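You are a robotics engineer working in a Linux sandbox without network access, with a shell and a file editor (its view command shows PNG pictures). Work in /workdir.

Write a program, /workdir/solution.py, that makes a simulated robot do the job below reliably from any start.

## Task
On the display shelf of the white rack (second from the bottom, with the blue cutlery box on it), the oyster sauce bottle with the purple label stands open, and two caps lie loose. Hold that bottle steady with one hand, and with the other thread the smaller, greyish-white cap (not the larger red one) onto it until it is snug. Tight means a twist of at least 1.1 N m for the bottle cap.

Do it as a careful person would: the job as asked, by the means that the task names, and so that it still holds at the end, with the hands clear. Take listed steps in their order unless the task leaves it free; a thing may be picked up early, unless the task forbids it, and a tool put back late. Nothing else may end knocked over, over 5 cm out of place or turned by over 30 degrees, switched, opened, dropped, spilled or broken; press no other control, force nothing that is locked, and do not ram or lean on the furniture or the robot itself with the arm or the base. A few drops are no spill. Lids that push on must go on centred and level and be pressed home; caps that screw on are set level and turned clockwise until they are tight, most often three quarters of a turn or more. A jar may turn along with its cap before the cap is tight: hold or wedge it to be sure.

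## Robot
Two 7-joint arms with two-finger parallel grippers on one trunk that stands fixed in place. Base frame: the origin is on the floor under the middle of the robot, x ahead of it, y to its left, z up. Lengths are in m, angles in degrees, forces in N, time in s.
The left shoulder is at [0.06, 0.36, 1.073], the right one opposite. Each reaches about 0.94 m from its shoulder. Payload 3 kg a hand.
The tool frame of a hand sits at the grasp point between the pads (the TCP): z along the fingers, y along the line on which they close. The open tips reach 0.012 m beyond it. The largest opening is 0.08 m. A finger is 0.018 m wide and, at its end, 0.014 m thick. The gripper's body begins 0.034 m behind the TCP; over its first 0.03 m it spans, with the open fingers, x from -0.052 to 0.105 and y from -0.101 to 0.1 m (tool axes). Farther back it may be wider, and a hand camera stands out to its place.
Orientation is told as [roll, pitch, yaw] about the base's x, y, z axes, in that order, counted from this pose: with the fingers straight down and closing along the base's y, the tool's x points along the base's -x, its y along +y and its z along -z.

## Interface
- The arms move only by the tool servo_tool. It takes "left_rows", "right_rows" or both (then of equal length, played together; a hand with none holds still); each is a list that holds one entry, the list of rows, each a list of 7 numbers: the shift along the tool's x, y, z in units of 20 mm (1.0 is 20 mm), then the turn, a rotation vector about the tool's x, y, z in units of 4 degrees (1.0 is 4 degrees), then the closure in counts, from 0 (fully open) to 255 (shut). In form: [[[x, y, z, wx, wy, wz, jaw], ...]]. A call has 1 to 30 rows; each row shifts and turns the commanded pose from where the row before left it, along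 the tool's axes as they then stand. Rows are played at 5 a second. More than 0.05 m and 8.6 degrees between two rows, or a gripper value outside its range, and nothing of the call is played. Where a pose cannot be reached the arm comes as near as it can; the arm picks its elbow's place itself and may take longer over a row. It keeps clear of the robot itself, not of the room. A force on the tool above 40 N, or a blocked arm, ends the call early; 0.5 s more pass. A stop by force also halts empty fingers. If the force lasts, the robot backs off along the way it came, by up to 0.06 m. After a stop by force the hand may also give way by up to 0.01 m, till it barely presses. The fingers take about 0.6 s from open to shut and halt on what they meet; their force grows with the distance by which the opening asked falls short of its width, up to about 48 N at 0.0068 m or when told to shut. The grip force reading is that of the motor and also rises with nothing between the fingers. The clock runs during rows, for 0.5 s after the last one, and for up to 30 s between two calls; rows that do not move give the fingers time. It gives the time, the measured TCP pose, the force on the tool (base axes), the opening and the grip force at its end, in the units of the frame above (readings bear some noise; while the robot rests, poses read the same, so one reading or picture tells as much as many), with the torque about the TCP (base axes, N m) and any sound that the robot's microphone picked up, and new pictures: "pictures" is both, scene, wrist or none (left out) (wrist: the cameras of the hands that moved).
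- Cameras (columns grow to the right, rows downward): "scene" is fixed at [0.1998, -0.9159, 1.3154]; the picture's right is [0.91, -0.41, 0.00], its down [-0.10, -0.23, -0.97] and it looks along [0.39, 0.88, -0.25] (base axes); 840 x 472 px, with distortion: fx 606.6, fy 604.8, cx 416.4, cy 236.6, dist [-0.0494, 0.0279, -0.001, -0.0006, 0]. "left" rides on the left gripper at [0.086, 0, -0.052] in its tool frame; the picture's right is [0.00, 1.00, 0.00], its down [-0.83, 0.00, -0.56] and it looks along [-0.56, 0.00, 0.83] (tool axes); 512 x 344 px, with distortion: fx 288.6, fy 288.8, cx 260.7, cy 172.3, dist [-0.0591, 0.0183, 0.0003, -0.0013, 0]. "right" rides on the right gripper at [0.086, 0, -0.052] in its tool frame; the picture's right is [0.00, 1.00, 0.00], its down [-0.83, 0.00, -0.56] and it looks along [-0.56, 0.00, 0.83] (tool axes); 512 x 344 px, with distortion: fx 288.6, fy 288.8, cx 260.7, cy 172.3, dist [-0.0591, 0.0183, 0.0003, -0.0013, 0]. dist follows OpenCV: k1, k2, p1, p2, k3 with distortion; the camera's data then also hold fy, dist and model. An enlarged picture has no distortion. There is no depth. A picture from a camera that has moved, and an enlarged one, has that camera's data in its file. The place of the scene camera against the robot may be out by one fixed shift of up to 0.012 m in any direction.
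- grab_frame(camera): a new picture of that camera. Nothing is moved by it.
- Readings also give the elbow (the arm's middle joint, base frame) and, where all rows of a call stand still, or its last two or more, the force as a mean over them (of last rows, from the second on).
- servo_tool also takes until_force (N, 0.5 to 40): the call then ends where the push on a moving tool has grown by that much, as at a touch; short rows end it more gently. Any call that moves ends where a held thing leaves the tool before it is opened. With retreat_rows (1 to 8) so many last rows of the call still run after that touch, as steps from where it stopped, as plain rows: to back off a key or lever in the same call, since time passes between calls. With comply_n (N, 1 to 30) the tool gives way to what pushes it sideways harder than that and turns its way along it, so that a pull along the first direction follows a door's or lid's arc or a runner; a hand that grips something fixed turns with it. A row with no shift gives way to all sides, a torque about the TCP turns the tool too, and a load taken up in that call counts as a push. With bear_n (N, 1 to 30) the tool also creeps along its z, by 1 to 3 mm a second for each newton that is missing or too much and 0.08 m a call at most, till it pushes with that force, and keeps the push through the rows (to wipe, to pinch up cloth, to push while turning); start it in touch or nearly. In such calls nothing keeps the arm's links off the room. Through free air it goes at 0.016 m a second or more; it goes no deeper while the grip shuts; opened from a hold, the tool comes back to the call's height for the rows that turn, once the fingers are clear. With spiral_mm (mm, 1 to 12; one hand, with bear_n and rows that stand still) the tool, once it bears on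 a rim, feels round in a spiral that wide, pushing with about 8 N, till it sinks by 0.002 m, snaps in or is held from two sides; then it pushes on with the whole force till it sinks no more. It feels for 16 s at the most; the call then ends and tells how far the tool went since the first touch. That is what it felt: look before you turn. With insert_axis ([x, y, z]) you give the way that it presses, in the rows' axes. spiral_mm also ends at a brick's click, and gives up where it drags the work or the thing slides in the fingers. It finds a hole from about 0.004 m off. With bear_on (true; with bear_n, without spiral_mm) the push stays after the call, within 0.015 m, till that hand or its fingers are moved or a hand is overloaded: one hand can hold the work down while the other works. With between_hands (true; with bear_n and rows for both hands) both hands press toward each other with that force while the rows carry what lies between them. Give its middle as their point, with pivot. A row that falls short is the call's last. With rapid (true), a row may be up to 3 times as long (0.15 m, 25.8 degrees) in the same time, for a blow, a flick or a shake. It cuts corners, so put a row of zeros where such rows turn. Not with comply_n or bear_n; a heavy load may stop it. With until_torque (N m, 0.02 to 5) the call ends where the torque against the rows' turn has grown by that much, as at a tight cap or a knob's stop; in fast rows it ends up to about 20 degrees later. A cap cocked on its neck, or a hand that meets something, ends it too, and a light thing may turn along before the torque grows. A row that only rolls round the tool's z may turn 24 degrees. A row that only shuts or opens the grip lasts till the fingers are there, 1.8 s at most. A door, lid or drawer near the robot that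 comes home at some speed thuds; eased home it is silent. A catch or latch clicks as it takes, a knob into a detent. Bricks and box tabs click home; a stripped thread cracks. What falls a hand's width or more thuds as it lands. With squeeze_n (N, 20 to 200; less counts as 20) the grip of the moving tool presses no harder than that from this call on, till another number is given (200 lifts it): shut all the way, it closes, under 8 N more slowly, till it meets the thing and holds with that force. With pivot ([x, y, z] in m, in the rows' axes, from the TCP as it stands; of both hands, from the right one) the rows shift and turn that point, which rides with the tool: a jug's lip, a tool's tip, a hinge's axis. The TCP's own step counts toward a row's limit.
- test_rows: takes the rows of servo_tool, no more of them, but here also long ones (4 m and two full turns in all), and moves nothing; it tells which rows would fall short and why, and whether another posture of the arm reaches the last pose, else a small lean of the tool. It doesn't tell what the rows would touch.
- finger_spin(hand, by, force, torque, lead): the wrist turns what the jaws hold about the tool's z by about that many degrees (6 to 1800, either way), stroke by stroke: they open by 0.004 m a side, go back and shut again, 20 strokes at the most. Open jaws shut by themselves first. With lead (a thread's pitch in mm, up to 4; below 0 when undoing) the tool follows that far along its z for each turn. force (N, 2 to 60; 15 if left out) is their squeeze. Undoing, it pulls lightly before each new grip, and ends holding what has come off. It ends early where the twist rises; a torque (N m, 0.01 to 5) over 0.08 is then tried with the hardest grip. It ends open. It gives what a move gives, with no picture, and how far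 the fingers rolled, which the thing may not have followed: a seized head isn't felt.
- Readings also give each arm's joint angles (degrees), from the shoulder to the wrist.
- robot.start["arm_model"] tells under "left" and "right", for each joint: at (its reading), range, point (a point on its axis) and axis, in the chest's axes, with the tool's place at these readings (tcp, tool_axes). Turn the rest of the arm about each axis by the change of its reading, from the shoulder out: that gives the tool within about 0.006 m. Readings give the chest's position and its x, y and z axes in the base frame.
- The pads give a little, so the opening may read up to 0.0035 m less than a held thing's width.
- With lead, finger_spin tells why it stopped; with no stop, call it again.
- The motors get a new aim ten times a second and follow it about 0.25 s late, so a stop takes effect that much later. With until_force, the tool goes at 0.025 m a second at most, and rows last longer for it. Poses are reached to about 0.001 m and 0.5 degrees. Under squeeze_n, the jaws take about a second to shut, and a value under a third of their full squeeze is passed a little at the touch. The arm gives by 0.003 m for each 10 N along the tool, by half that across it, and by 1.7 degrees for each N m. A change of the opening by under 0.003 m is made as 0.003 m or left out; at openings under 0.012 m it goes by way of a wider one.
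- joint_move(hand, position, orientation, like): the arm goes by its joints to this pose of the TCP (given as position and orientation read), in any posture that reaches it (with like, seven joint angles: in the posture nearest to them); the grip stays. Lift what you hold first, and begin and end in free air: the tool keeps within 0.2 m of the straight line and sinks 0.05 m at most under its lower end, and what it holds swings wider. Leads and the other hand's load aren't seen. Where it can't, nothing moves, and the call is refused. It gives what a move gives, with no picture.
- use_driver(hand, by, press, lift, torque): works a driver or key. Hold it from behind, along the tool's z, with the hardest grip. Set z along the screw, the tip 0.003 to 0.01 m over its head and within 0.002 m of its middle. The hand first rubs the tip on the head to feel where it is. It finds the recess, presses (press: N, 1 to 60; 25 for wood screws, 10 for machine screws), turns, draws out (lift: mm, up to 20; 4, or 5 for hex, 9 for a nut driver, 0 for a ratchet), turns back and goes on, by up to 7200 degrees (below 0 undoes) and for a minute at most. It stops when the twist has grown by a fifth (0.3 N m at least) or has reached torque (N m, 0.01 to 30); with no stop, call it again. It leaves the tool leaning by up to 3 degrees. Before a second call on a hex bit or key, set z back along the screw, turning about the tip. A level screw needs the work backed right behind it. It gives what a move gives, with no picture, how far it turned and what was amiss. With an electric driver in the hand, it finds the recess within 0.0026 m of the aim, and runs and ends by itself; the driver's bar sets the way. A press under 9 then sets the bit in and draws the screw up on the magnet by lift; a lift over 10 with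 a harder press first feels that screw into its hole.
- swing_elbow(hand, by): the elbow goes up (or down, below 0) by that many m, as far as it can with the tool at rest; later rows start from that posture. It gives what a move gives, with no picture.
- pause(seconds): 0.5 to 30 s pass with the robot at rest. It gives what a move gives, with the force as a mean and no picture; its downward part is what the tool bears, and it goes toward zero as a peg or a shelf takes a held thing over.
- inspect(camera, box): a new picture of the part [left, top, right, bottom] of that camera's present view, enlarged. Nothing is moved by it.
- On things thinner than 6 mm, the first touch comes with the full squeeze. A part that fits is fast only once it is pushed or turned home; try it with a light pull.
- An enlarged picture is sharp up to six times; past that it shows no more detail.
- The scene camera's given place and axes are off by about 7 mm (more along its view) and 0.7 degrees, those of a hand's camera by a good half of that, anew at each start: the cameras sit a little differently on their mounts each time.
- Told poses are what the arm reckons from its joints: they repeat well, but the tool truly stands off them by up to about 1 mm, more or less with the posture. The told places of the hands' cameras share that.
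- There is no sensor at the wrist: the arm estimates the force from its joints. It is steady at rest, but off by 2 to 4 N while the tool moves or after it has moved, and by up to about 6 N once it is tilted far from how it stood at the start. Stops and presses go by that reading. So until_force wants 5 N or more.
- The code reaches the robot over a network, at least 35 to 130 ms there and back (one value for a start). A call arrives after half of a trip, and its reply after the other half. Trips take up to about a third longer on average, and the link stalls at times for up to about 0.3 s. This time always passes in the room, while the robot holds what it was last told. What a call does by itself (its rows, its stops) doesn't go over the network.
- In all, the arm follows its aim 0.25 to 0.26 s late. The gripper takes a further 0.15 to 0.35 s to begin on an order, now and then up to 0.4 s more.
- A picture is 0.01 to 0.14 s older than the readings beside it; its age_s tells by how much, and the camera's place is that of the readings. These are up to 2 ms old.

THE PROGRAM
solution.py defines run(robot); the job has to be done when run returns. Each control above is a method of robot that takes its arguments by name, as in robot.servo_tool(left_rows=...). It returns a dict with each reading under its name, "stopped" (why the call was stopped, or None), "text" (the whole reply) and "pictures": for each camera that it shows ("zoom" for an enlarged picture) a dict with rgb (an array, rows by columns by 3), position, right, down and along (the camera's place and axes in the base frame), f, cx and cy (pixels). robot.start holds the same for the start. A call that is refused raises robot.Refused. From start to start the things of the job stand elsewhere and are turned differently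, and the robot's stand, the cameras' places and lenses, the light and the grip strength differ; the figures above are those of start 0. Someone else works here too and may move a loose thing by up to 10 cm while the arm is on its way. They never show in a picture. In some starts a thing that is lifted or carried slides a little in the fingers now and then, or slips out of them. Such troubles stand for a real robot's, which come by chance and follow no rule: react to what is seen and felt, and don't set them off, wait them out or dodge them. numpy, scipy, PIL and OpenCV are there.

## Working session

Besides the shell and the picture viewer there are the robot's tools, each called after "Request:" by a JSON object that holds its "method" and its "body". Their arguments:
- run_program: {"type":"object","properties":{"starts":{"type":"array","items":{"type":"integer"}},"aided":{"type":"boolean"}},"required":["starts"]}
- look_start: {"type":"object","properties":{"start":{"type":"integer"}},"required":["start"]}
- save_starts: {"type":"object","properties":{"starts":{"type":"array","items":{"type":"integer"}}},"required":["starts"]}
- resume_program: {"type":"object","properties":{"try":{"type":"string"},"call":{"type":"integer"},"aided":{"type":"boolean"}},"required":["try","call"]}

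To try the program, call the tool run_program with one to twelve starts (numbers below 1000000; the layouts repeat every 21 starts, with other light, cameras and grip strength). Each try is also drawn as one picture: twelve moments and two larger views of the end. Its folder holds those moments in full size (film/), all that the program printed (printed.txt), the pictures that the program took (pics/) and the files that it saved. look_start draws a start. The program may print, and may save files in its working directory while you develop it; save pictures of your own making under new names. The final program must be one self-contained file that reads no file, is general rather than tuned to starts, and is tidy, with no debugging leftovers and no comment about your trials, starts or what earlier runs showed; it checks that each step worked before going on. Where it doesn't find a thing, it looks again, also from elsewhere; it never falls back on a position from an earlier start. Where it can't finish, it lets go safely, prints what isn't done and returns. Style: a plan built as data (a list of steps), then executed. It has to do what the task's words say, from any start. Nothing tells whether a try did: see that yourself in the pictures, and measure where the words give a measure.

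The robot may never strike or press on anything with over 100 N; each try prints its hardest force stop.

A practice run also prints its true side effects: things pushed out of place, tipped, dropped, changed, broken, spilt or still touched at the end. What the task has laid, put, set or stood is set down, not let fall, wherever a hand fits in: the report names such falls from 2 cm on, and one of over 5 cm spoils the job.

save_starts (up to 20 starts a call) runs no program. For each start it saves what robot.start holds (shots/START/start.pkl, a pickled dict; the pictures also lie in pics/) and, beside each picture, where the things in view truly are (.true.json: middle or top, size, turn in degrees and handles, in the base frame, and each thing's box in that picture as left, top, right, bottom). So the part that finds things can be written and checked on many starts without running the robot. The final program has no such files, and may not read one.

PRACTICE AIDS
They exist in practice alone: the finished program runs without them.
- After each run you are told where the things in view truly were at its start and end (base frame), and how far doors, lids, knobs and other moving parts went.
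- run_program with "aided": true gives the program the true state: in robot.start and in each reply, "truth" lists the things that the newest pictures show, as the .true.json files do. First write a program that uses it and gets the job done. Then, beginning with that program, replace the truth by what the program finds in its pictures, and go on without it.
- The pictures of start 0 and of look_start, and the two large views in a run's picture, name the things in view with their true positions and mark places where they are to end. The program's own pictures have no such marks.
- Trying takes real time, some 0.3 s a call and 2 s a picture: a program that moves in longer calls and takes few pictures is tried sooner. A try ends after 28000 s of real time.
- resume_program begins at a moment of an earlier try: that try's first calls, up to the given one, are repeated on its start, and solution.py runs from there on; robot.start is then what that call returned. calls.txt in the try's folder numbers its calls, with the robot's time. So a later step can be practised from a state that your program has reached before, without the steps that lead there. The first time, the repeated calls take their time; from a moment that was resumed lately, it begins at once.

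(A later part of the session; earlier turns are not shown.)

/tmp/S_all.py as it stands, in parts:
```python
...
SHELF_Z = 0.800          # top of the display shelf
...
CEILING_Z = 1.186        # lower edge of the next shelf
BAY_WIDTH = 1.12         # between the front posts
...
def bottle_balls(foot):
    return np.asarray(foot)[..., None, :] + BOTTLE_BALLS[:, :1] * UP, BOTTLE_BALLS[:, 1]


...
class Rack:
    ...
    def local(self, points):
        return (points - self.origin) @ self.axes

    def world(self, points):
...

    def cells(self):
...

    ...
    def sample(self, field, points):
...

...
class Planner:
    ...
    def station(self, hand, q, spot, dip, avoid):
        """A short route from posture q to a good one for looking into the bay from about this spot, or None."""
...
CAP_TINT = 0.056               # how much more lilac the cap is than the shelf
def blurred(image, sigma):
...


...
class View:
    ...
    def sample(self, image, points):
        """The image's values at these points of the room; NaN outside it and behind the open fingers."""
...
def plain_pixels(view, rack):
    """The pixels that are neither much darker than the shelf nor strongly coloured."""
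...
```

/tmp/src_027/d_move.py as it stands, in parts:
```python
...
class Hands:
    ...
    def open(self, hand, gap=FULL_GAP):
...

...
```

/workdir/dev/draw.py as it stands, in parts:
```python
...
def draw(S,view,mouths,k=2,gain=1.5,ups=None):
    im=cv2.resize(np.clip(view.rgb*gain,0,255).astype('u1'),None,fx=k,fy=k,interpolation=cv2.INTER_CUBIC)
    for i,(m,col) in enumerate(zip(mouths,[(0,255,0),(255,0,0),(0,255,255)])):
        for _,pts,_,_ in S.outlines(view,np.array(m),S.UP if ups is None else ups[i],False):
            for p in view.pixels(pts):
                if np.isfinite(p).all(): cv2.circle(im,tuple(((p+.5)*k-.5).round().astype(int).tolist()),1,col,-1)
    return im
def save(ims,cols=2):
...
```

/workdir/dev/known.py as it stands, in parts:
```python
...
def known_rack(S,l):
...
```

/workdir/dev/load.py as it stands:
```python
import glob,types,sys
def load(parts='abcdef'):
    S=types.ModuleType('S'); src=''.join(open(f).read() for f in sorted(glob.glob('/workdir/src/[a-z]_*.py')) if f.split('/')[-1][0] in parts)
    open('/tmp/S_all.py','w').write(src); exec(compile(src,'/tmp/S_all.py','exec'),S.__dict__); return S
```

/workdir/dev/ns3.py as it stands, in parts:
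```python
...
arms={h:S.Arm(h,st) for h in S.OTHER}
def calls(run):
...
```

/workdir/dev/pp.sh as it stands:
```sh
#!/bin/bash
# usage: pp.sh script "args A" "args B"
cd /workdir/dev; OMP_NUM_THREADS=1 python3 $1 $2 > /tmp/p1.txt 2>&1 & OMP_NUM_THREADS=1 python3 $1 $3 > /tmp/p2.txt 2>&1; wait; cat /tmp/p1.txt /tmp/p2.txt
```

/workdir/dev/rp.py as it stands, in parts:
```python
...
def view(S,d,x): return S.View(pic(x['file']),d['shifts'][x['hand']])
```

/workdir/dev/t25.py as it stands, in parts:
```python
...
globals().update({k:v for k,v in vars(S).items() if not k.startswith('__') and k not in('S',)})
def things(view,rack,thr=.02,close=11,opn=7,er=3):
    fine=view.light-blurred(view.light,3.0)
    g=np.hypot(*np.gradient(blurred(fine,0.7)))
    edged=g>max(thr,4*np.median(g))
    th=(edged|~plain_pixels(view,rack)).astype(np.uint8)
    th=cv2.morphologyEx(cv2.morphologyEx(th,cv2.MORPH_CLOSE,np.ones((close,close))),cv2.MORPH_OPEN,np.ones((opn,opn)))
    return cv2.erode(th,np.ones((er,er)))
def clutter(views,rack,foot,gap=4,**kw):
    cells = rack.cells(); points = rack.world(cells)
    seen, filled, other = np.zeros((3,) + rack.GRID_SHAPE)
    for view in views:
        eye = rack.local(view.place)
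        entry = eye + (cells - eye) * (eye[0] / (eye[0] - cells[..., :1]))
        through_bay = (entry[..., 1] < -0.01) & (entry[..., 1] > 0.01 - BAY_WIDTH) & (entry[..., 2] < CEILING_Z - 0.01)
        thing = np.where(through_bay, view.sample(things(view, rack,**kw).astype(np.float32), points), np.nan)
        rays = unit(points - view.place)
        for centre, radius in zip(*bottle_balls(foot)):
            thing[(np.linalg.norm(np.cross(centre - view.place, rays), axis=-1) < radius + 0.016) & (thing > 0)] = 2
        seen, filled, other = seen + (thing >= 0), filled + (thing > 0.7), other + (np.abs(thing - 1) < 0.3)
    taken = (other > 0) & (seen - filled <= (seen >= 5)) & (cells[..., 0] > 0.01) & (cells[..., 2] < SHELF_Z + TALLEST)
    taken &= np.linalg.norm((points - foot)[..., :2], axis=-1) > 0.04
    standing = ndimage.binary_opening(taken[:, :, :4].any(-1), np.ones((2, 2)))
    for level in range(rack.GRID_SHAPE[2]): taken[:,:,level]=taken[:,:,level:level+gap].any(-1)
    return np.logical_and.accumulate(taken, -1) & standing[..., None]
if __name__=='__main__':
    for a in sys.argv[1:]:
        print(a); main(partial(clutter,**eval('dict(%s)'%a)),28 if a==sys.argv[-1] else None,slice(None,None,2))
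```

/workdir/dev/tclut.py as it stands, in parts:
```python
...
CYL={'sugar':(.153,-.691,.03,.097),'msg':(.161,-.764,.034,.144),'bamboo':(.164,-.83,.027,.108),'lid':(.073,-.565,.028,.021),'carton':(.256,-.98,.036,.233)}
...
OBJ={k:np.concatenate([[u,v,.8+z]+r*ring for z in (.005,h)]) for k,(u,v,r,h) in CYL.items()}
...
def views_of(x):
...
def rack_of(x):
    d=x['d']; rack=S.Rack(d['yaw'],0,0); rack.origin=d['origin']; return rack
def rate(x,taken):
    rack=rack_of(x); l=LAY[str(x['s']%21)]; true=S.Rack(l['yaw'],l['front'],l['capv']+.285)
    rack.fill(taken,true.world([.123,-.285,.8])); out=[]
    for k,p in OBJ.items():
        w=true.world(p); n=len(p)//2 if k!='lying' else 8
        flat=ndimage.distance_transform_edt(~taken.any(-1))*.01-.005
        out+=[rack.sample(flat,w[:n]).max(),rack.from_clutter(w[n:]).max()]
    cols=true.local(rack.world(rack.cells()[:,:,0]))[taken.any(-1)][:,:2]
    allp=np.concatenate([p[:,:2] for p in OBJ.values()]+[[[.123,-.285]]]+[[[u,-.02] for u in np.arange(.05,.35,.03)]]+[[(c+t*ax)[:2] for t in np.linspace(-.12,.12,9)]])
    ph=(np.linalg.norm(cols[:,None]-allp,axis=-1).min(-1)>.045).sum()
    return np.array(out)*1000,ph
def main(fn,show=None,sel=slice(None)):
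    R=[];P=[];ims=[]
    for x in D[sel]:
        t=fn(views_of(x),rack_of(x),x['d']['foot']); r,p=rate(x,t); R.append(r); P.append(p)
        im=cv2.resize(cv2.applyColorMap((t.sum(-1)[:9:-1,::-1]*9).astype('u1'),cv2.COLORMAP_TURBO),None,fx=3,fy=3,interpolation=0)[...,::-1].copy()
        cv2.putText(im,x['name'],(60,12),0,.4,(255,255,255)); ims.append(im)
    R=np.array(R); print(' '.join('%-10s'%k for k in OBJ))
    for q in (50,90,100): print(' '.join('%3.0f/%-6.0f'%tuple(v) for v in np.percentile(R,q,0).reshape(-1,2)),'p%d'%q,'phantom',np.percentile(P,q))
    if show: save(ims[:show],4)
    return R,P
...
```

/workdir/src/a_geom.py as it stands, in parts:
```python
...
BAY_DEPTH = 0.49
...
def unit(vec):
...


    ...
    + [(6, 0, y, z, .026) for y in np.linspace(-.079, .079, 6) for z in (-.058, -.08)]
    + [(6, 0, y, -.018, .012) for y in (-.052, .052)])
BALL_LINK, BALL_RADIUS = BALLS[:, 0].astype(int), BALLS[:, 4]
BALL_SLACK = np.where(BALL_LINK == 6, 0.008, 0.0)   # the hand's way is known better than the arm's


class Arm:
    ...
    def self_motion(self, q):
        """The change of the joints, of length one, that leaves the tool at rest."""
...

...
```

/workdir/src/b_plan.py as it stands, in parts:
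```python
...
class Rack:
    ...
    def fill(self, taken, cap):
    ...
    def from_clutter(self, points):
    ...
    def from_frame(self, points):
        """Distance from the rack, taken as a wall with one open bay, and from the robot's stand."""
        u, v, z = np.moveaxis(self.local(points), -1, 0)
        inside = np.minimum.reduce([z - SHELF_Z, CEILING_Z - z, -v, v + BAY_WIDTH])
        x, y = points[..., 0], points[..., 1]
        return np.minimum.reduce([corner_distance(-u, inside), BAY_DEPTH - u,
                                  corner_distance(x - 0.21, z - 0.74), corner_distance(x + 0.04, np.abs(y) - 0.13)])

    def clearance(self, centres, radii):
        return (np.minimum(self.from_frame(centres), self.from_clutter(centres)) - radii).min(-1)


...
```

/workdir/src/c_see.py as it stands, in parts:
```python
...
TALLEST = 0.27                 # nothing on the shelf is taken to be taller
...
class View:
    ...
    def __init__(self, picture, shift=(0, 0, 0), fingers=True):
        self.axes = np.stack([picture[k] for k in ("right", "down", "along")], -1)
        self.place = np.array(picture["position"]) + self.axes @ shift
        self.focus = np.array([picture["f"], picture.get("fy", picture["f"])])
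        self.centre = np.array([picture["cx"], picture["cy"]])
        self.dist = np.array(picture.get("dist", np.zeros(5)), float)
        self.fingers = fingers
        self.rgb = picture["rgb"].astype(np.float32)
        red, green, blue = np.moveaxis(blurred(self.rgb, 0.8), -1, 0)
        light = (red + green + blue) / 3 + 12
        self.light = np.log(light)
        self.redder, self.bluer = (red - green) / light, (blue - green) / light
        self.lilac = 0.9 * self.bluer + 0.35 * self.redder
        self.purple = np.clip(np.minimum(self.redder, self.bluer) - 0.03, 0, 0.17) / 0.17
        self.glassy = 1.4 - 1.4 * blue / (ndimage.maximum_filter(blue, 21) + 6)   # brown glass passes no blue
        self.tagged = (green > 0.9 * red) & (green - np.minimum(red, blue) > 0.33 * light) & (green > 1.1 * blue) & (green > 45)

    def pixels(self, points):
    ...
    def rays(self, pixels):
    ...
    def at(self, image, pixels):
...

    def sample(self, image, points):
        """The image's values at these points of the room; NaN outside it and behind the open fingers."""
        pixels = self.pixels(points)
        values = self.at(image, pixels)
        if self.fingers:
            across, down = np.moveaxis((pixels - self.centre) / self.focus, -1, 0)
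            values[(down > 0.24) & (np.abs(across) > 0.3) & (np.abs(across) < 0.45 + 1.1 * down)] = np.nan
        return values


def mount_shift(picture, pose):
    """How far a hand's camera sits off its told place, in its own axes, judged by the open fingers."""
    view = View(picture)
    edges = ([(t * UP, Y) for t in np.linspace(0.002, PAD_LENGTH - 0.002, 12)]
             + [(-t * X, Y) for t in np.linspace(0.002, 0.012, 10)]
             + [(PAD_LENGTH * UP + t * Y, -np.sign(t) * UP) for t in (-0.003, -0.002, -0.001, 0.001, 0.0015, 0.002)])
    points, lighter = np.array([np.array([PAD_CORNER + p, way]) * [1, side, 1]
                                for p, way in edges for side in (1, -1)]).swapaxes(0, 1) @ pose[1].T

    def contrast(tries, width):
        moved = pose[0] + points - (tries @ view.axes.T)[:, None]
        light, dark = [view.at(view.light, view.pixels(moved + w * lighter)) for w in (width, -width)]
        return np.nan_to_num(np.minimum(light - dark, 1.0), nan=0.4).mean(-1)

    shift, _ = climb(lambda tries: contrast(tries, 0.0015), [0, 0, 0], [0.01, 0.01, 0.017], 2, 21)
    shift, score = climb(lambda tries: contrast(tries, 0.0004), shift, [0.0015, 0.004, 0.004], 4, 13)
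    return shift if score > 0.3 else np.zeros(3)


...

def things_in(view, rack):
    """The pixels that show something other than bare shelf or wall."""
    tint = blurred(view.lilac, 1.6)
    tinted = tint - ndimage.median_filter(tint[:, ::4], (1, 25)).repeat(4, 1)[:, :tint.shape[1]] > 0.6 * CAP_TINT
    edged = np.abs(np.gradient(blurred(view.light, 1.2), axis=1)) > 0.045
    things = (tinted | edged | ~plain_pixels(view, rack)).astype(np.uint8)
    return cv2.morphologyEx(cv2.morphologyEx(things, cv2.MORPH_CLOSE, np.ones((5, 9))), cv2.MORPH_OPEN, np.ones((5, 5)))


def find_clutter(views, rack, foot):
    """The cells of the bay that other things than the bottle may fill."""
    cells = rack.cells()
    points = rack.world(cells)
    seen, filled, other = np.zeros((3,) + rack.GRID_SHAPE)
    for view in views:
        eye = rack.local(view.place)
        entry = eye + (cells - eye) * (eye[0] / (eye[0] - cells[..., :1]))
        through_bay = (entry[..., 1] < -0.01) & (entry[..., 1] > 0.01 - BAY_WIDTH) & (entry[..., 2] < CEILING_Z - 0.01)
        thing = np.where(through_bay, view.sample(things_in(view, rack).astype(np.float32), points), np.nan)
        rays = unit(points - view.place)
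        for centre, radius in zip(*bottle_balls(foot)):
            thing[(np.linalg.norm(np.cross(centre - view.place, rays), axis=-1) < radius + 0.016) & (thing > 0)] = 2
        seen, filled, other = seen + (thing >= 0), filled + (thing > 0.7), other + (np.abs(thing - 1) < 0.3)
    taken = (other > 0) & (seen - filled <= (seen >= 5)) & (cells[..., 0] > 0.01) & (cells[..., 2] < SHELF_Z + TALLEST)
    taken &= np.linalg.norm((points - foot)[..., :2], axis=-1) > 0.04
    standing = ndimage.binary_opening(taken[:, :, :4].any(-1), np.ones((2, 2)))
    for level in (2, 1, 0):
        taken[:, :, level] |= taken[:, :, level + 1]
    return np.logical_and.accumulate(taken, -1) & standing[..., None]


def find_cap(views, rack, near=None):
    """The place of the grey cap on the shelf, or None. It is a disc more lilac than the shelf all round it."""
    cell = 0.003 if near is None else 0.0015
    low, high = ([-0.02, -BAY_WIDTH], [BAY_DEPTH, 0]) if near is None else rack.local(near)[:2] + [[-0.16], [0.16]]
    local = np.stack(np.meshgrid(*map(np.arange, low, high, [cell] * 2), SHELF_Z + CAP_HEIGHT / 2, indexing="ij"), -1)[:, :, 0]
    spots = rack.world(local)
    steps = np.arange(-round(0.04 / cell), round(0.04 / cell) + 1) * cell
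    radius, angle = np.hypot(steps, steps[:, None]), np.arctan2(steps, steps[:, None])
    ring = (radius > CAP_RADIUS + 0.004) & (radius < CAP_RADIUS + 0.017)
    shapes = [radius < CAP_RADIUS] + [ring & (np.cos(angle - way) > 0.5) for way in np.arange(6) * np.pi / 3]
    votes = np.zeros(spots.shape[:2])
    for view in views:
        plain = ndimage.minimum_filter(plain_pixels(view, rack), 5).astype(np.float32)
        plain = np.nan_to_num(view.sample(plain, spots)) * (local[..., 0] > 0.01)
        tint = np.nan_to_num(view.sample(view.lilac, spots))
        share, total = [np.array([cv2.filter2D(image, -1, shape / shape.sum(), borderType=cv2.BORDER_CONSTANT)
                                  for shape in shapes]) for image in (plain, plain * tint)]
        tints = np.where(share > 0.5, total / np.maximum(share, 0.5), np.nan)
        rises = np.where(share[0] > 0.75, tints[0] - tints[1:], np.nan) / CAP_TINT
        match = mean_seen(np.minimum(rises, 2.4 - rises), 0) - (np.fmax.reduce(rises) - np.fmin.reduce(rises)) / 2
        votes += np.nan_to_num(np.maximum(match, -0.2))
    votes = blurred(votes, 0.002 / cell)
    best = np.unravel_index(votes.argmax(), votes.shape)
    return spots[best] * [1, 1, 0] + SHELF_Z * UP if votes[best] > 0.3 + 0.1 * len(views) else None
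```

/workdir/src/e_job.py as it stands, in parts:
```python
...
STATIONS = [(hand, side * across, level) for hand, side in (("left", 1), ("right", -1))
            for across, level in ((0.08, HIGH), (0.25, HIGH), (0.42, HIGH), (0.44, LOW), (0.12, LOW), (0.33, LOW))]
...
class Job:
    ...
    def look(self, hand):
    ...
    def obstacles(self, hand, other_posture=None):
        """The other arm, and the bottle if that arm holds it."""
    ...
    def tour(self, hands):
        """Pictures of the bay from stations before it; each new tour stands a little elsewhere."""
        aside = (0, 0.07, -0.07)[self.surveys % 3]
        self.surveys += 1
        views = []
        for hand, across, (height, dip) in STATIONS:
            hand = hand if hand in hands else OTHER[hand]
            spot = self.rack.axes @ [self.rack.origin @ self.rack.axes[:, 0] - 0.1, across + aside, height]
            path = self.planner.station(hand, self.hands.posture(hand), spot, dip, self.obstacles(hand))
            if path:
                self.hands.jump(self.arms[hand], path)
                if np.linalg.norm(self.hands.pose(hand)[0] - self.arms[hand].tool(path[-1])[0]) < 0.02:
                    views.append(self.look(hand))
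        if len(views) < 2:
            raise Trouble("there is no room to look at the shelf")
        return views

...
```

View /workdir/dev/m.png

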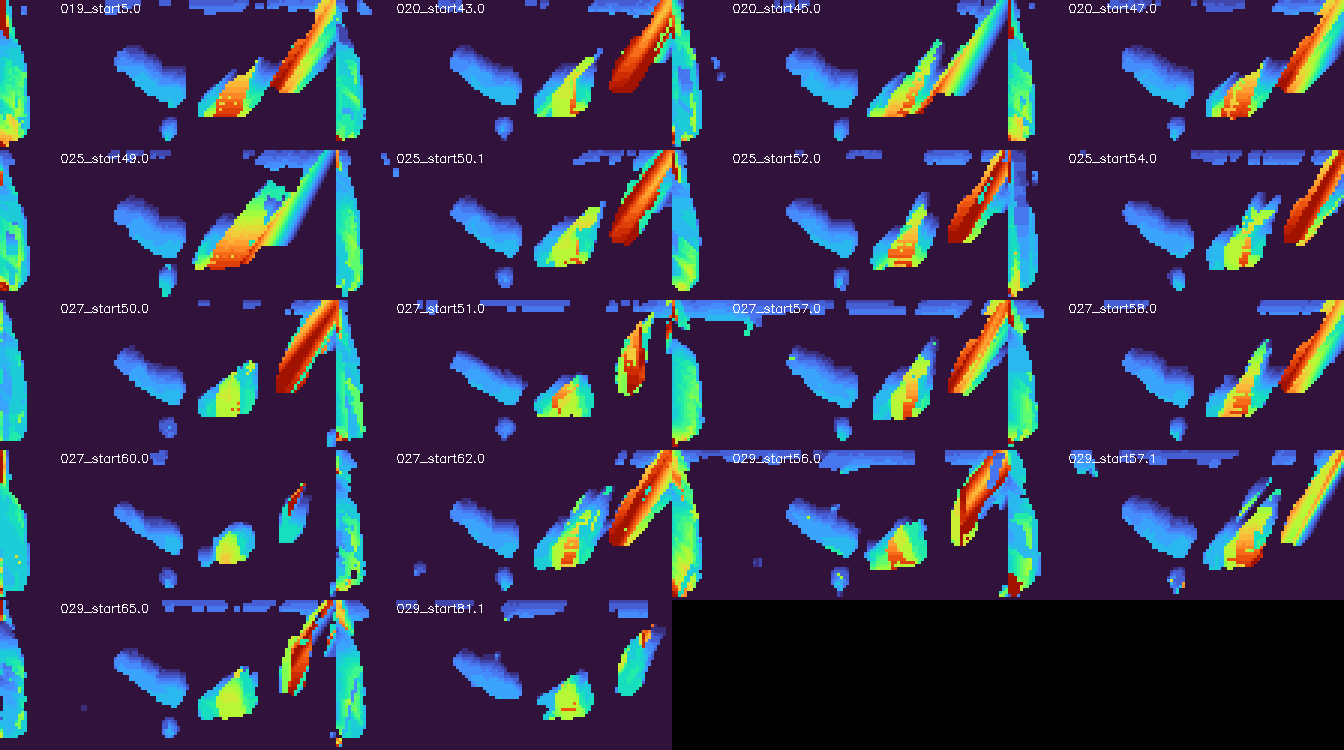

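```bash
cd /workdir/dev; cat > t26.py <<'E'
from t25 import *
x=D[int(sys.argv[1])]; rack=rack_of(x); ims=[]; print(x['name'])
for v in views_of(x):
    th=things(v,rack,**eval('dict(%s)'%sys.argv[2])); im=np.clip(v.rgb*1.3,0,255).astype('u1')
    im[cv2.morphologyEx(th,cv2.MORPH_GRADIENT,np.ones((2,2)))>0]=(255,0,0); ims.append(cv2.resize(im,None,fx=.9,fy=.9))
save(ims[-9:],3)
E
python3 t26.py 24 "thr=.018"
```

```text
027_start60.0
```

View /workdir/dev/m.png

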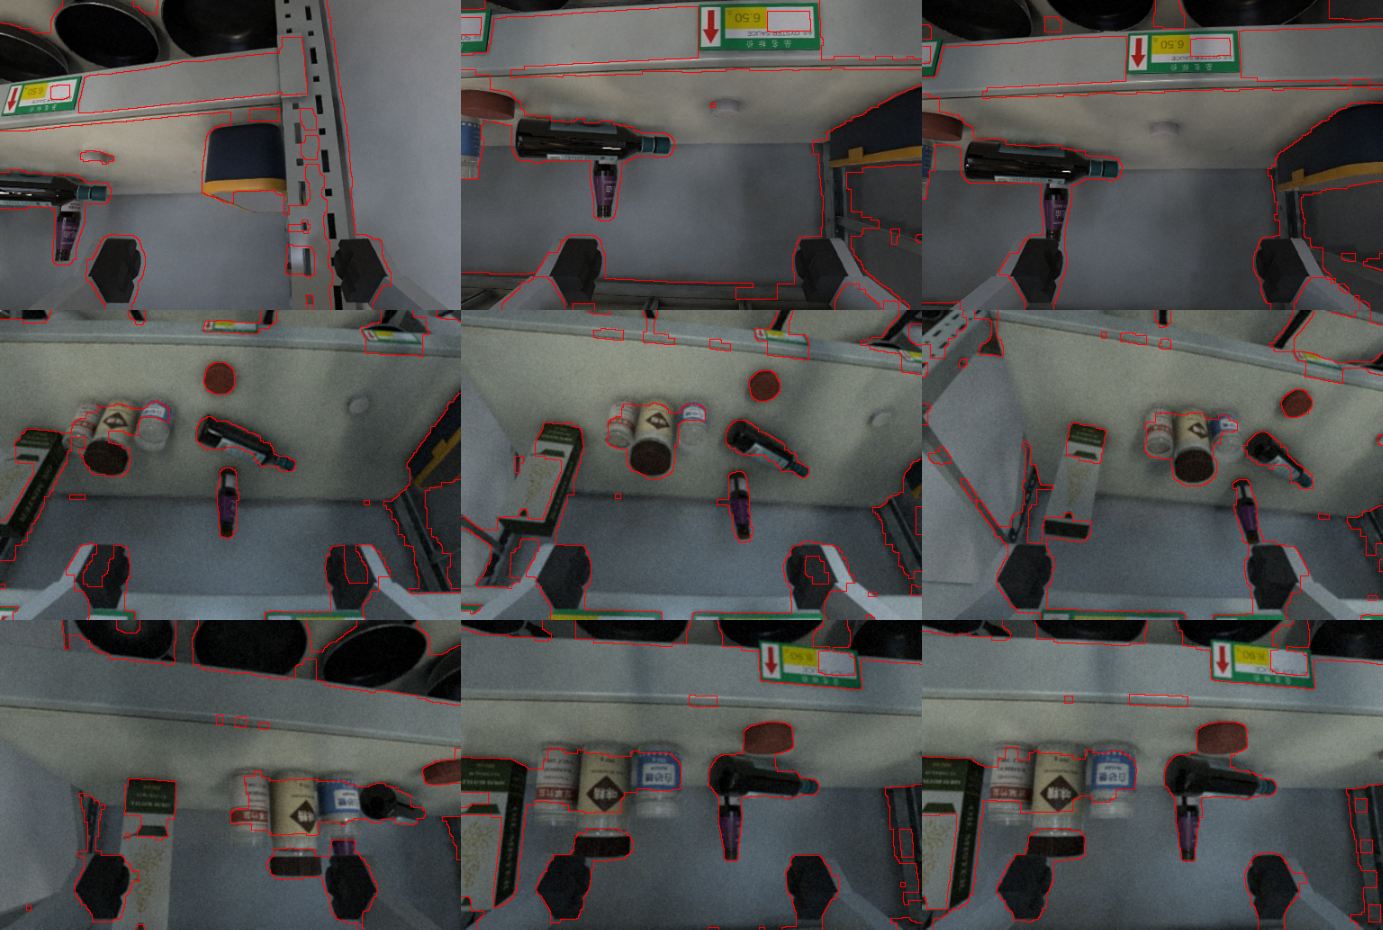

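```bash
cd /workdir/dev; python3 - <<'E'
s=open('t25.py').read()
i=s.index('def things('); j=s.index('def clutter(')
s=s[:i]+'''def things(view,rack,thr=.012,k=3.5,sig=1.3,close=11,opn=7,er=3,br=.1,tint=1):
    light=blurred(view.light,sig)
    g=np.hypot(*np.gradient(light-blurred(view.light,4.0)))
    edged=g>max(thr,k*np.median(g))
    above=lambda im:im-ndimage.median_filter(im[:, ::4], (1, 25)).repeat(4, 1)[:, :im.shape[1]]
    th=(edged|~plain_pixels(view,rack)|(above(light)>br)|(tint*above(blurred(view.lilac,1.6))>.6*CAP_TINT)).astype(np.uint8)
    th=cv2.morphologyEx(cv2.morphologyEx(th,cv2.MORPH_CLOSE,np.ones((close,close))),cv2.MORPH_OPEN,np.ones((opn,opn)))
    return cv2.erode(th,np.ones((er,er)))
'''+s[j:]
s=s.replace("gap=4,**kw","gap=4,tolz=9,**kw").replace("(seen - filled <= (seen >= 5))","(seen - filled <= ((seen >= 5)&(cells[...,2]<SHELF_Z+tolz)))&(cells[...,0]<.45)")
open('t25.py','w').write(s)
s=open('tclut.py').read()
s=s.replace("    return np.array(out)*1000,ph","    H=taken.sum(-1)*.01\n    for k in ('sugar','msg'):\n        out.append(rack.sample(H,true.world([*CYL[k][:2],.8])+.6*CYL[k][2]*ring).max()-CYL[k][3])\n    return np.array(out)*1000,ph").replace("for k in OBJ))","for k in list(OBJ)+['over']))")
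open('tclut.py','w').write(s)
E
./pp.sh t25.py "tint=0 tint=1,tolz=.1 tolz=.1,br=9 tolz=.1,er=5" "tolz=.1,k=3,thr=.01 tolz=.1,br=.07 tolz=0 tolz=.12,er=5,close=15"
```

```text
tint=0
sugar      msg        bamboo     lid        carton     lying      box        over      
  2/18      -5/-2       1/6        0/3       -5/47      -5/3       18/19      17/73     p50 phantom 419.5
  6/25      -5/3        3/11       4/4       -5/83      -2/5       21/24      33/86     p90 phantom 545.9
 12/26      -5/5        5/14      96/96       5/99       0/6       23/27      38/102    p100 phantom 574.0
tint=1,tolz=.1
sugar      msg        bamboo     lid        carton     lying      box        over      
 -1/17      -5/-2       1/6        0/3       -5/46      -5/3       16/19       3/61     p50 phantom 439.0
  2/25      -5/4        3/12       4/4       -5/83      -2/5       21/24      33/86     p90 phantom 557.2
 12/26      -5/11       5/16      96/96       5/99       0/6       22/26      38/102    p100 phantom 583.0
tolz=.1,br=9
sugar      msg        bamboo     lid        carton     lying      box        over      
  2/29      -5/0        2/19       2/3       -5/48      -2/3       18/20     -17/30     p50 phantom 294.5
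  5/39      -5/5        6/30       5/6       -5/136      5/5       23/26      20/84     p90 phantom 362.6
 12/47      -5/11       8/31     110/110      5/142      7/8       24/29      37/86     p100 phantom 461.0
tolz=.1,er=5
sugar      msg        bamboo     lid        carton     lying      box        over      
  1/18      -5/1        2/10       4/4       -5/48      -4/4       19/22       3/26     p50 phantom 381.0
  3/27      -5/9        5/17       5/6       -5/90       0/6       23/26      32/76     p90 phantom 497.8
 17/30      -3/11       6/18     110/110      5/99       7/11      24/27      38/83     p100 phantom 537.0
tolz=.1,k=3,thr=.01
sugar      msg        bamboo     lid        carton     lying      box        over      
 -3/13      -5/-3       0/5       -1/2       -5/42      -5/3       15/18       3/63     p50 phantom 474.0
  2/24      -5/3        3/11       2/3       -5/80      -4/3       20/24      37/88     p90 phantom 607.9
 11/25      -5/8        5/16      96/96       5/99      -2/6       22/26      58/110    p100 phantom 666.0
tolz=.1,br=.07
sugar      msg        bamboo     lid        carton     lying      box        over      
 -3/12      -5/-2      -0/5       -1/3       -5/42      -5/3       15/18       3/64     p50 phantom 512.5
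  2/24      -5/4        2/11       4/4       -5/82      -3/4       21/24      35/101    p90 phantom 617.7
 11/26      -5/10       4/12      93/93       5/99      -2/5       22/26      41/107    p100 phantom 753.0
tolz=0
sugar      msg        bamboo     lid        carton     lying      box        over      
  2/24      -5/-1       1/6        3/4       -5/46      -3/4       21/26      -7/61     p50 phantom 323.0
  5/30      -5/10       6/17       6/7       -5/89       3/8       25/42      33/86     p90 phantom 417.5
 94/99      46/46      12/24     132/132      5/99      44/35      28/45      38/102    p100 phantom 466.0
tolz=.12,er=5,close=15
sugar      msg        bamboo     lid        carton     lying      box        over      
 -5/16      -5/0        2/9        3/4       -5/42      -4/4       16/19      10/36     p50 phantom 458.0
  0/26      -5/4        5/16       5/6       -5/82      -2/6       22/24      37/83     p90 phantom 571.4
 17/28      -5/8        6/18     101/101      5/99       0/11      23/27      41/102    p100 phantom 622.0
```

```bash
cd /workdir; python3 - <<'E'
p='/workdir/src/c_see.py'; s=open(p).read()
def rep(a,b):
    global s
    assert s.count(a)==1,(s.count(a),a)
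    s=s.replace(a,b)
def between(a,b,new):
    global s
    i=s.index(a); j=s.index(b,i); s=s[:i]+new+s[j:]
rep('''        self.fingers = fingers
        self.rgb = picture["rgb"].astype(np.float32)
        red, green, blue = np.moveaxis(blurred(self.rgb, 0.8), -1, 0)
''','''        red, green, blue = np.moveaxis(blurred(picture["rgb"].astype(np.float32), 0.8), -1, 0)
        self.all_pixels = np.stack(np.indices(red.shape)[::-1], -1)
        across, down = np.moveaxis((self.all_pixels - self.centre) / self.focus, -1, 0)
        self.hidden = fingers & (down > 0.24) & (np.abs(across) > 0.3) & (np.abs(across) < 0.45 + 1.1 * down)
''')
between('    def sample(self, image, points):','def mount_shift','''    def hide(self, centres, radii):
        """Marks what lies behind these balls as unseen."""
        offsets = centres - self.place
        touching = np.sqrt(np.maximum((offsets ** 2).sum(-1) - (radii + 0.015) ** 2, 0))
        self.hidden |= (unit(self.rays(self.all_pixels)) @ offsets.T > touching).any(-1).reshape(self.hidden.shape)

    def sample(self, image, points):
        """The image's values at these points of the room; NaN outside it and where the robot hides them."""
        return self.at(np.where(self.hidden, np.nan, image), self.pixels(points))


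''')
between('def things_in(view, rack):','def find_clutter','''def above_row(image):
    """By how much each pixel exceeds what is usual to its left and right."""
    return image - ndimage.median_filter(image[:, ::4], (1, 25)).repeat(4, 1)[:, :image.shape[1]]


def things_in(view, rack):
    """The pixels that show something other than bare shelf or wall. White things show by sharp edges and glare."""
    light = blurred(view.light, 1.3)
    sharp = np.hypot(*np.gradient(light - blurred(view.light, 4.0)))
    things = ((sharp > max(0.012, 3.5 * np.median(sharp))) | (above_row(light) > 0.1) | ~plain_pixels(view, rack)
              | (above_row(blurred(view.lilac, 1.6)) > 0.6 * CAP_TINT)).astype(np.uint8)
    for step, size in ((cv2.MORPH_CLOSE, 15), (cv2.MORPH_OPEN, 7), (cv2.MORPH_ERODE, 5)):
        things = cv2.morphologyEx(things, step, np.ones((size, size)))
    return things


''')
between('    taken = (other > 0) & (seen - filled','def find_cap','''    depth, height = cells[..., 0], cells[..., 2] - SHELF_Z
    taken = (other > 0) & (seen - filled <= (seen >= 5) * (height < 0.12))
    taken &= (depth > 0.01) & (depth < BAY_DEPTH - 0.04) & (height < TALLEST)
    taken &= np.linalg.norm((points - foot)[..., :2], axis=-1) > 0.04
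    standing = ndimage.binary_opening(taken[:, :, :4].any(-1), np.ones((2, 2)))
    for level in range(taken.shape[2]):
        taken[:, :, level] = taken[:, :, level:level + 4].any(-1)
    return np.logical_and.accumulate(taken, -1) & standing[..., None]


''')
open(p,'w').write(s)

p='/workdir/src/a_geom.py'; s=open(p).read()
rep('''    + [(6, 0, y, -.018, .012) for y in (-.052, .052)])''','''    + [(6, 0, y, z, .012) for z in (-.018, 0) for y in (-.05, .05)])''')
open(p,'w').write(s)

p='/workdir/src/e_job.py'; s=open(p).read()
rep('''        for hand, across, (height, dip) in STATIONS:''','''        for hand, across, (height, dip) in sorted(STATIONS, key=lambda station: station[0] != self.worker):''')
rep('''                    views.append(self.look(hand))
        if len(views) < 2:''','''                    views.append(self.look(hand))
                    views[-1].hide(*self.obstacles(hand))
        if len(views) < 2:''')
open(p,'w').write(s)
E
grep -n "clearance" src/*.py; sed -i 's/np.clip(view.rgb\*gain/np.clip(np.exp(view.light)[...,None].repeat(3,2)*gain/' dev/draw.py; cd dev; python3 tclut.py
```

```text
src/b_plan.py:5:AMPLE = 0.04             # clearance that counts as ample
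src/b_plan.py:84:    def clearance(self, centres, radii):
src/b_plan.py:148:        room = self.rack.clearance(centres[..., 4:, :], BALL_RADIUS[4:] - BALL_SLACK[4:])
sugar      msg        bamboo     lid        carton     lying      box        over      
 -5/16      -5/-0       2/9        1/4       -5/39      -4/4       18/21       9/18     p50 phantom 432.0
  1/26      -5/3        5/13       5/6       -5/83      -2/6       23/24      36/84     p90 phantom 536.6
  3/28      -5/5        7/15       6/8        5/99       3/11      23/27      41/102    p100 phantom 622.0
```

View /workdir/dev/m.png

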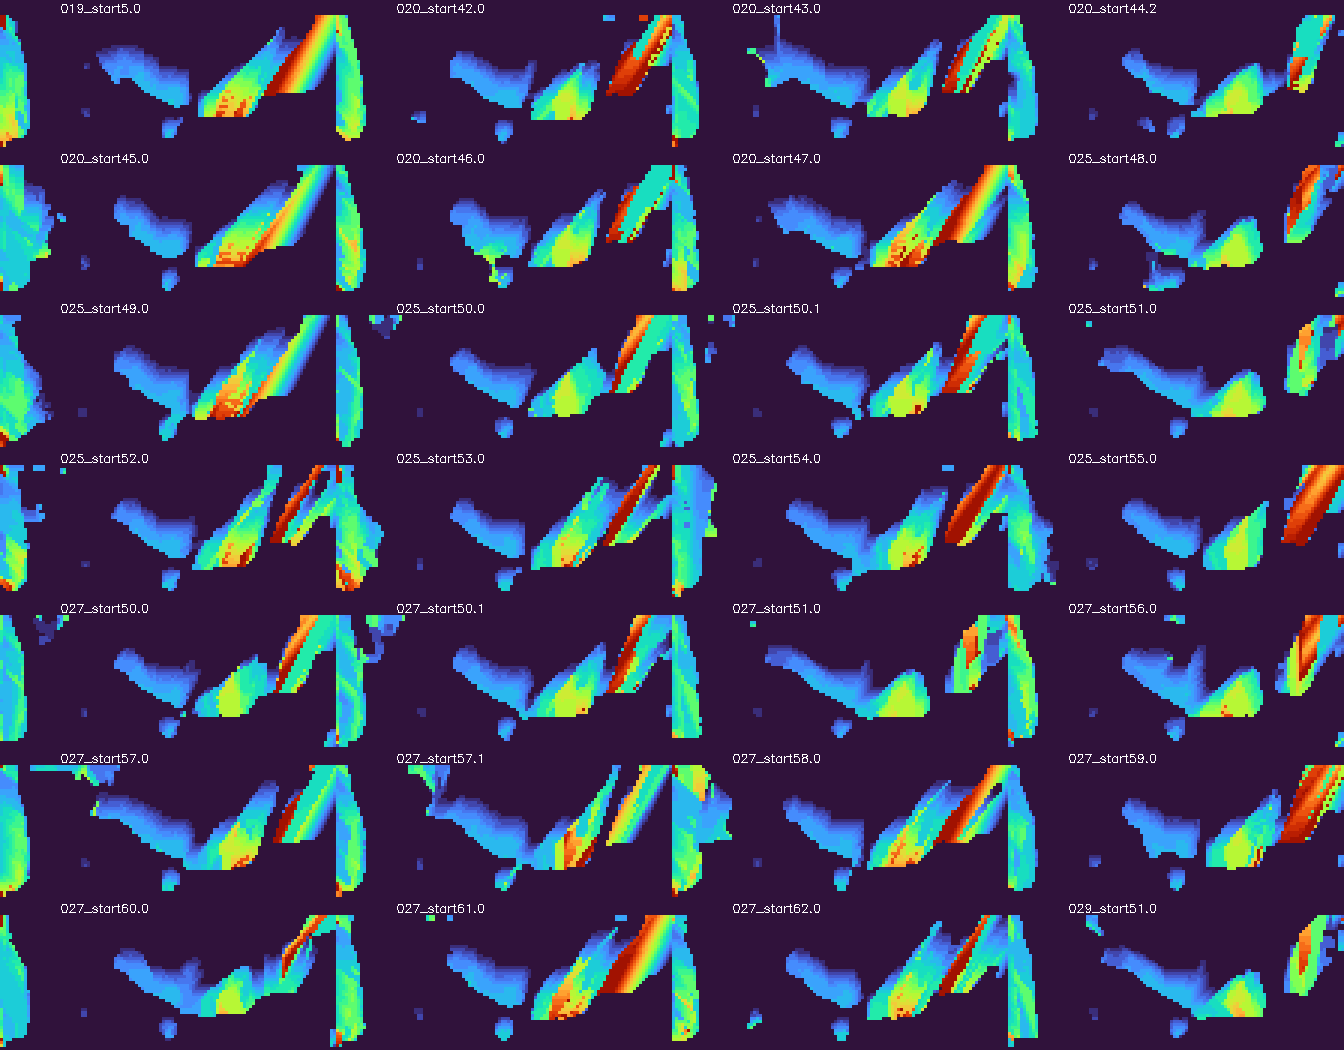

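```bash
cd /workdir/dev; python3 - <<'E'
s=open('tclut.py').read()
s=s.replace("    return np.array(out)*1000,ph","""    kr=known_rack(S,l); out+=[neck(rack,x['d']['foot']),neck(rack,x['d']['foot'])-neck(kr,np.array(l['bottle']+[.8]))]
    return np.array(out)*1000,ph""").replace("['over']","['over','neck/loss']")
s=s.replace("def rate(","""def neck(rack,foot):
    c=rack.cells()[:,:,0]; d=np.linalg.norm((c-rack.local(foot))[...,:2],axis=-1); p=rack.passage+np.maximum(0,.02-rack.sample(rack.passage,foot[None])[0])*np.maximum(0,1-d/.08); i=np.unravel_index(d.argmin(),d.shape)
    for t in np.arange(.04,-.03,-.002):
        lab,_=ndimage.label(p>t,np.ones((3,3)))
        if lab[i] and lab[i] in lab[0]: return t
    return -.03
def rate(""")
s=s.replace("    if show:","    print('tight:',[(x['name'][4:],int(r[-2]),int(r[-1])) for x,r in zip(D[sel],R) if r[-2]<22])\n    if show:")
open('tclut.py','w').write(s)
s=open('t25.py').read()
i=s.index('def things('); j=s.index("if __name__")
s=s[:i]+'''def things(view,rack,thr=.012,k=3.5,close=7,opn=7,er=5,old=0):
    light=blurred(view.light,1.3)
    g=np.hypot(*np.gradient(light-blurred(view.light,4.0)))
    col=~plain_pixels(view,rack)|(above_row(blurred(view.lilac,1.6))>.6*CAP_TINT)
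    def sh(th,c,o,e):
        for step,size in((cv2.MORPH_CLOSE,c),(cv2.MORPH_OPEN,o),(cv2.MORPH_ERODE,e)): th=cv2.morphologyEx(th.astype('u1'),step,np.ones((size,size)))
        return th.astype('f4')
    loose=sh(col|(g>max(.012,3.5*np.median(g)))|(above_row(light)>.1),15,7,5)
    return sh(col|(g>max(thr,k*np.median(g))),close,opn,er),loose
def clutter(views,rack,foot,lv=4,**kw):
    cells = rack.cells(); points = rack.world(cells)
    seen, filled, other = np.zeros((3,) + rack.GRID_SHAPE)
    for view in views:
        eye = rack.local(view.place)
        entry = eye + (cells - eye) * (eye[0] / (eye[0] - cells[..., :1]))
        through_bay = (entry[..., 1] < -0.01) & (entry[..., 1] > 0.01 - BAY_WIDTH) & (entry[..., 2] < CEILING_Z - 0.01)
        a,b=things(view,rack,**kw)
        thing = np.where(through_bay, np.concatenate([view.sample(a, points[:,:,:lv]),view.sample(b, points[:,:,lv:])],-1), np.nan)
        rays = unit(points - view.place)
        for centre, radius in zip(*bottle_balls(foot)):
            thing[(np.linalg.norm(np.cross(centre - view.place, rays), axis=-1) < radius + 0.016) & (thing > 0)] = 2
        seen, filled, other = seen + (thing >= 0), filled + (thing > 0.7), other + (np.abs(thing - 1) < 0.3)
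    depth, height = cells[..., 0], cells[..., 2] - SHELF_Z
    taken = (other > 0) & (seen - filled <= (seen >= 5) * (height < 0.12))
    taken &= (depth > 0.01) & (depth < BAY_DEPTH - 0.04) & (height < TALLEST)
    taken &= np.linalg.norm((points - foot)[..., :2], axis=-1) > 0.04
    standing = ndimage.binary_opening(taken[:, :, :lv].any(-1), np.ones((2, 2)))
    for level in range(taken.shape[2]):
        taken[:, :, level] = taken[:, :, level:level + lv].any(-1)
    return np.logical_and.accumulate(taken, -1) & standing[..., None]
'''+s[j:].replace("slice(None,None,2)","slice(None)")
open('t25.py','w').write(s)
E
timeout 570 ./pp.sh t25.py "close=7 close=7,thr=.018,er=3 close=5,opn=5,thr=.02,er=3" "close=11,thr=.018 close=9,thr=.015,k=3,er=5 close=9,thr=.018,k=3.5,er=3"
```

```text
close=7
sugar      msg        bamboo     lid        carton     lying      box        over       neck/loss 
  3/16      -5/-0       5/11       3/5       -5/39       1/4       21/22       9/18      40/0      p50 phantom 168.0
  6/27       5/6       14/19       6/7       -3/83       6/6       25/26      36/84      40/0      p90 phantom 288.6
  7/28       5/10      22/25       6/8        5/99       9/11      27/28      41/102     40/8      p100 phantom 350.0
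tight: [('start61.0', 19, -20)]
close=7,thr=.018,er=3
sugar      msg        bamboo     lid        carton     lying      box        over       neck/loss 
  1/16      -5/-0       5/10       1/4       -5/39      -1/4       18/21       9/18      40/0      p50 phantom 206.0
  4/27       3/3       12/15       4/6       -5/83       5/6       23/25      36/84      40/0      p90 phantom 332.2
  5/28       5/7       16/20       6/7        5/99       9/11      42/42      41/102     40/8      p100 phantom 391.0
tight: [('start61.0', 19, -20), ('start81.0', 19, -20)]
close=5,opn=5,thr=.02,er=3
sugar      msg        bamboo     lid        carton     lying      box        over       neck/loss 
  1/16      -5/1        9/11       2/4       -5/39      -1/4       18/21       9/18      40/0      p50 phantom 180.0
  4/27       5/6       19/19       5/6       -5/83       6/6       24/26      36/84      40/0      p90 phantom 288.8
  5/28       8/10      22/25       6/7        5/99       9/11      42/42      41/102     40/8      p100 phantom 360.0
tight: [('start61.0', 19, -20), ('start81.0', 19, -20)]
close=11,thr=.018
sugar      msg        bamboo     lid        carton     lying      box        over       neck/loss 
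  2/16      -5/-0       4/10       3/5       -5/39       1/4       21/21       9/18      40/0      p50 phantom 240.0
  5/27      -5/3        9/14       6/7       -5/83       6/6       24/25      36/84      40/0      p90 phantom 322.4
  6/28       2/5       16/20       6/8        5/99       9/11      27/28      41/102     40/8      p100 phantom 381.0
tight: [('start46.0', 19, -18), ('start61.0', 19, -20)]
close=9,thr=.015,k=3,er=5
sugar      msg        bamboo     lid        carton     lying      box        over       neck/loss 
  2/16      -5/-0       3/10       2/5       -5/39      -1/4       21/21       9/18      40/0      p50 phantom 239.0
  4/27      -5/3        7/14       5/6       -5/83       3/6       23/25      36/84      40/0      p90 phantom 348.8
  6/28       2/5       16/20       6/8        5/99       5/11      26/27      41/102     40/8      p100 phantom 418.0
tight: [('start45.0', 15, -24), ('start46.0', 19, -18), ('start51.0', 15, -24), ('start61.0', 19, -20), ('start81.0', 19, -20)]
close=9,thr=.018,k=3.5,er=3
sugar      msg        bamboo     lid        carton     lying      box        over       neck/loss 
  1/16      -5/-0       2/9        1/3       -5/39      -1/4       18/21       9/18      40/0      p50 phantom 236.0
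  4/27      -5/3        6/13       4/6       -5/83       4/6       22/24      36/84      40/0      p90 phantom 346.8
  5/28       1/5       16/20       6/7        5/99       9/11      24/27      41/102     40/8      p100 phantom 426.0
tight: [('start61.0', 19, -20), ('start81.0', 19, -20), ('start81.1', 19, -20)]
```

```bash
cd /workdir; python3 - <<'E'
p='/workdir/src/c_see.py'; s=open(p).read()
def rep(a,b):
    global s
    assert s.count(a)==1,(s.count(a),a)
    s=s.replace(a,b)
def between(a,b,new):
    global s
    i=s.index(a); j=s.index(b,i); s=s[:i]+new+s[j:]
between('def things_in(view, rack):','def find_clutter','''def solid(marks, gaps, halo):
    """Marked pixels with gaps that wide filled, and with thin lines and a halo left out."""
    marks = marks.astype(np.float32)
    for step, size in ((cv2.MORPH_CLOSE, gaps), (cv2.MORPH_OPEN, 7), (cv2.MORPH_ERODE, 2 * halo + 1)):
        marks = cv2.morphologyEx(marks, step, np.ones((size, size)))
    return marks


def things_in(view, rack):
    """The pixels that surely show something other than bare shelf or wall, and those that may show a white thing."""
    light = blurred(view.light, 1.3)
    sharp = np.hypot(*np.gradient(light - blurred(view.light, 4.0)))
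    things = (~plain_pixels(view, rack) | (sharp > max(0.016, 3.5 * np.median(sharp)))
              | (above_row(blurred(view.lilac, 1.6)) > 0.6 * CAP_TINT))
    return solid(things, 9, 1), solid(things | (above_row(light) > 0.09), 15, 2)


''')
rep('''    """The cells of the bay that other things than the bottle may fill."""''','''    """The cells of the bay that other things than the bottle may fill: columns over what surely stands there."""''')
rep('''        thing = np.where(through_bay, view.sample(things_in(view, rack).astype(np.float32), points), np.nan)
''','''        sure, likely = things_in(view, rack)
        thing = np.concatenate([view.sample(sure, points[:, :, :4]), view.sample(likely, points[:, :, 4:])], -1)
        thing[~through_bay] = np.nan
''')
open(p,'w').write(s)

p='/workdir/src/b_plan.py'; s=open(p).read()
rep('''    def clearance(self, centres, radii):
        return (np.minimum(self.from_frame(centres), self.from_clutter(centres)) - radii).min(-1)
''','')
s=s.replace('''np.abs(y) - 0.13)])



''','''np.abs(y) - 0.13)])


''')
rep('''        room = self.rack.clearance(centres[..., 4:, :], BALL_RADIUS[4:] - BALL_SLACK[4:])
''','''        room = np.minimum(self.rack.from_frame(centres) + FRAME_SLACK, self.rack.from_clutter(centres) + HAND_SLACK)
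        room = (room - BALL_RADIUS)[..., 4:].min(-1)
''')
open(p,'w').write(s)
p='/workdir/src/a_geom.py'; s=open(p).read()
rep('''BALL_SLACK = np.where(BALL_LINK == 6, 0.008, 0.0)   # the hand's way is known better than the arm's
''','''HAND_SLACK = np.where(BALL_LINK == 6, 0.008, 0.0)   # the hand's way is known better than the arm's
FRAME_SLACK = np.append(HAND_SLACK[:-2], [0.026] * 2)   # the fingertips come down to the shelf
''')
open(p,'w').write(s)
E
sed -n 76,88p src/b_plan.py; cd dev; python3 tclut.py; cat > t27.py <<'E'
import glob,numpy as np,re
from ns3 import calls,S,arms
R=[]
for run in glob.glob('../runs/02[5-9]*'):
    try: C=list(calls(run+'/'))
    except Exception: continue
    for c,nx in zip(C,C[1:]):
        if c[1]=='joint_move' and nx[1]!='joint_move':
            h=c[2]['hand']; like=np.array(c[2]['like']); got=c[4][h][0]; m=arms[h].self_motion(like)
            R.append((abs(like[1]),abs((got-like)@m),np.abs(got-like).max(),abs(like[5]),abs(like[4])))
R=np.array(R); print(len(R))
for lo,hi in((0,2),(2,4),(4,7),(7,10),(10,15),(15,25),(25,100)):
    k=(R[:,0]>=lo)&(R[:,0]<hi); print(lo,hi,k.sum(),np.percentile(R[k,1],[50,90,100]).round(1) if k.any() else '')
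print(R[R[:,1]>9].round(0))
E
python3 t27.py
```

```text
    def from_frame(self, points):
        """Distance from the rack, taken as a wall with one open bay, and from the robot's stand."""
        u, v, z = np.moveaxis(self.local(points), -1, 0)
        inside = np.minimum.reduce([z - SHELF_Z, CEILING_Z - z, -v, v + BAY_WIDTH])
        x, y = points[..., 0], points[..., 1]
        return np.minimum.reduce([corner_distance(-u, inside), BAY_DEPTH - u,
                                  corner_distance(x - 0.21, z - 0.74), corner_distance(x + 0.04, np.abs(y) - 0.13)])


# ---------------------------------------------------------------- choosing the ways
STAND_OFF = 0.10         # a hand starts its straight run at the bottle from this far
OVER_EDGE = -0.04
LIFT = 0.015             # the bottle is carried just over the shelf
sugar      msg        bamboo     lid        carton     lying      box        over       neck/loss 
  1/14      -5/-0       2/9        1/3       -5/39      -2/4       18/21      13/20      40/0      p50 phantom 245.0
  4/25      -5/2        6/13       4/6       -5/83       4/6       22/24      37/85      40/0      p90 phantom 351.8
  5/28       1/5       16/20       6/7        5/99       9/11      24/26      41/102     40/8      p100 phantom 445.0
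tight: [('start45.0', 19, -20), ('start51.0', 15, -24), ('start61.0', 19, -20), ('start81.0', 19, -20), ('start81.1', 19, -20)]
364
0 2 17 [ 7.5 34.6 49.7]
2 4 3 [ 8.6 14.3 15.8]
4 7 18 [3.  7.2 8. ]
7 10 7 [4.4 7.  9.6]
10 15 25 [2.  5.3 7.7]
15 25 42 [ 2.9  8.4 12.1]
25 100 252 [ 1.6  8.5 24.7]
[[ 27.  13.  10.   4. 145.]
 [ 27.  12.   9.   4. 145.]
 [  2.  16.  11.  37.   2.]
 [ 18.   9.   7.   2. 151.]
 [ 67.   9.   7.   7. 154.]
 [ 80.  12.   7. 127. 141.]
 [ 37.  13.  10.  14. 147.]
 [ 32.  13.  10.  11. 152.]
 [ 32.  12.   9.  11. 152.]
 [ 32.  22.  17.  11. 152.]
 [ 32.  17.  13.  11. 152.]
 [ 36.  10.   8.  13. 137.]
 [ 38.  11.   9.  13. 146.]
 [ 37.  25.  19.  10. 150.]
 [ 39.  16.  12.  12. 147.]
 [ 35.  11.   8.  15. 138.]
 [ 31.  20.  16.  11. 152.]
 [ 31.  20.  16.  11. 152.]
 [ 37.  12.   9.  14. 146.]
 [ 32.  14.  11.  11. 152.]
 [ 37.   9.   7.  14. 146.]
 [ 32.  12.  10.  11. 152.]
 [  0.  50.  35.  38.   0.]
 [ 38.  10.   7.  13. 146.]
 [  1.  45.  32.  38.   0.]
 [ 32.  23.  18.  11. 152.]
 [  2.  15.  10.  38.   2.]
 [  2.  10.   7.  38.   2.]
 [  1.  14.  10.  38.   2.]
 [ 33.  14.  10.   9. 135.]
 [  1.  21.  15.  38.   1.]
 [ 23.  12.   8.  18. 114.]
 [  1.  27.  19.  38.   0.]
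 [  9.  10.   7.  11. 121.]]
```

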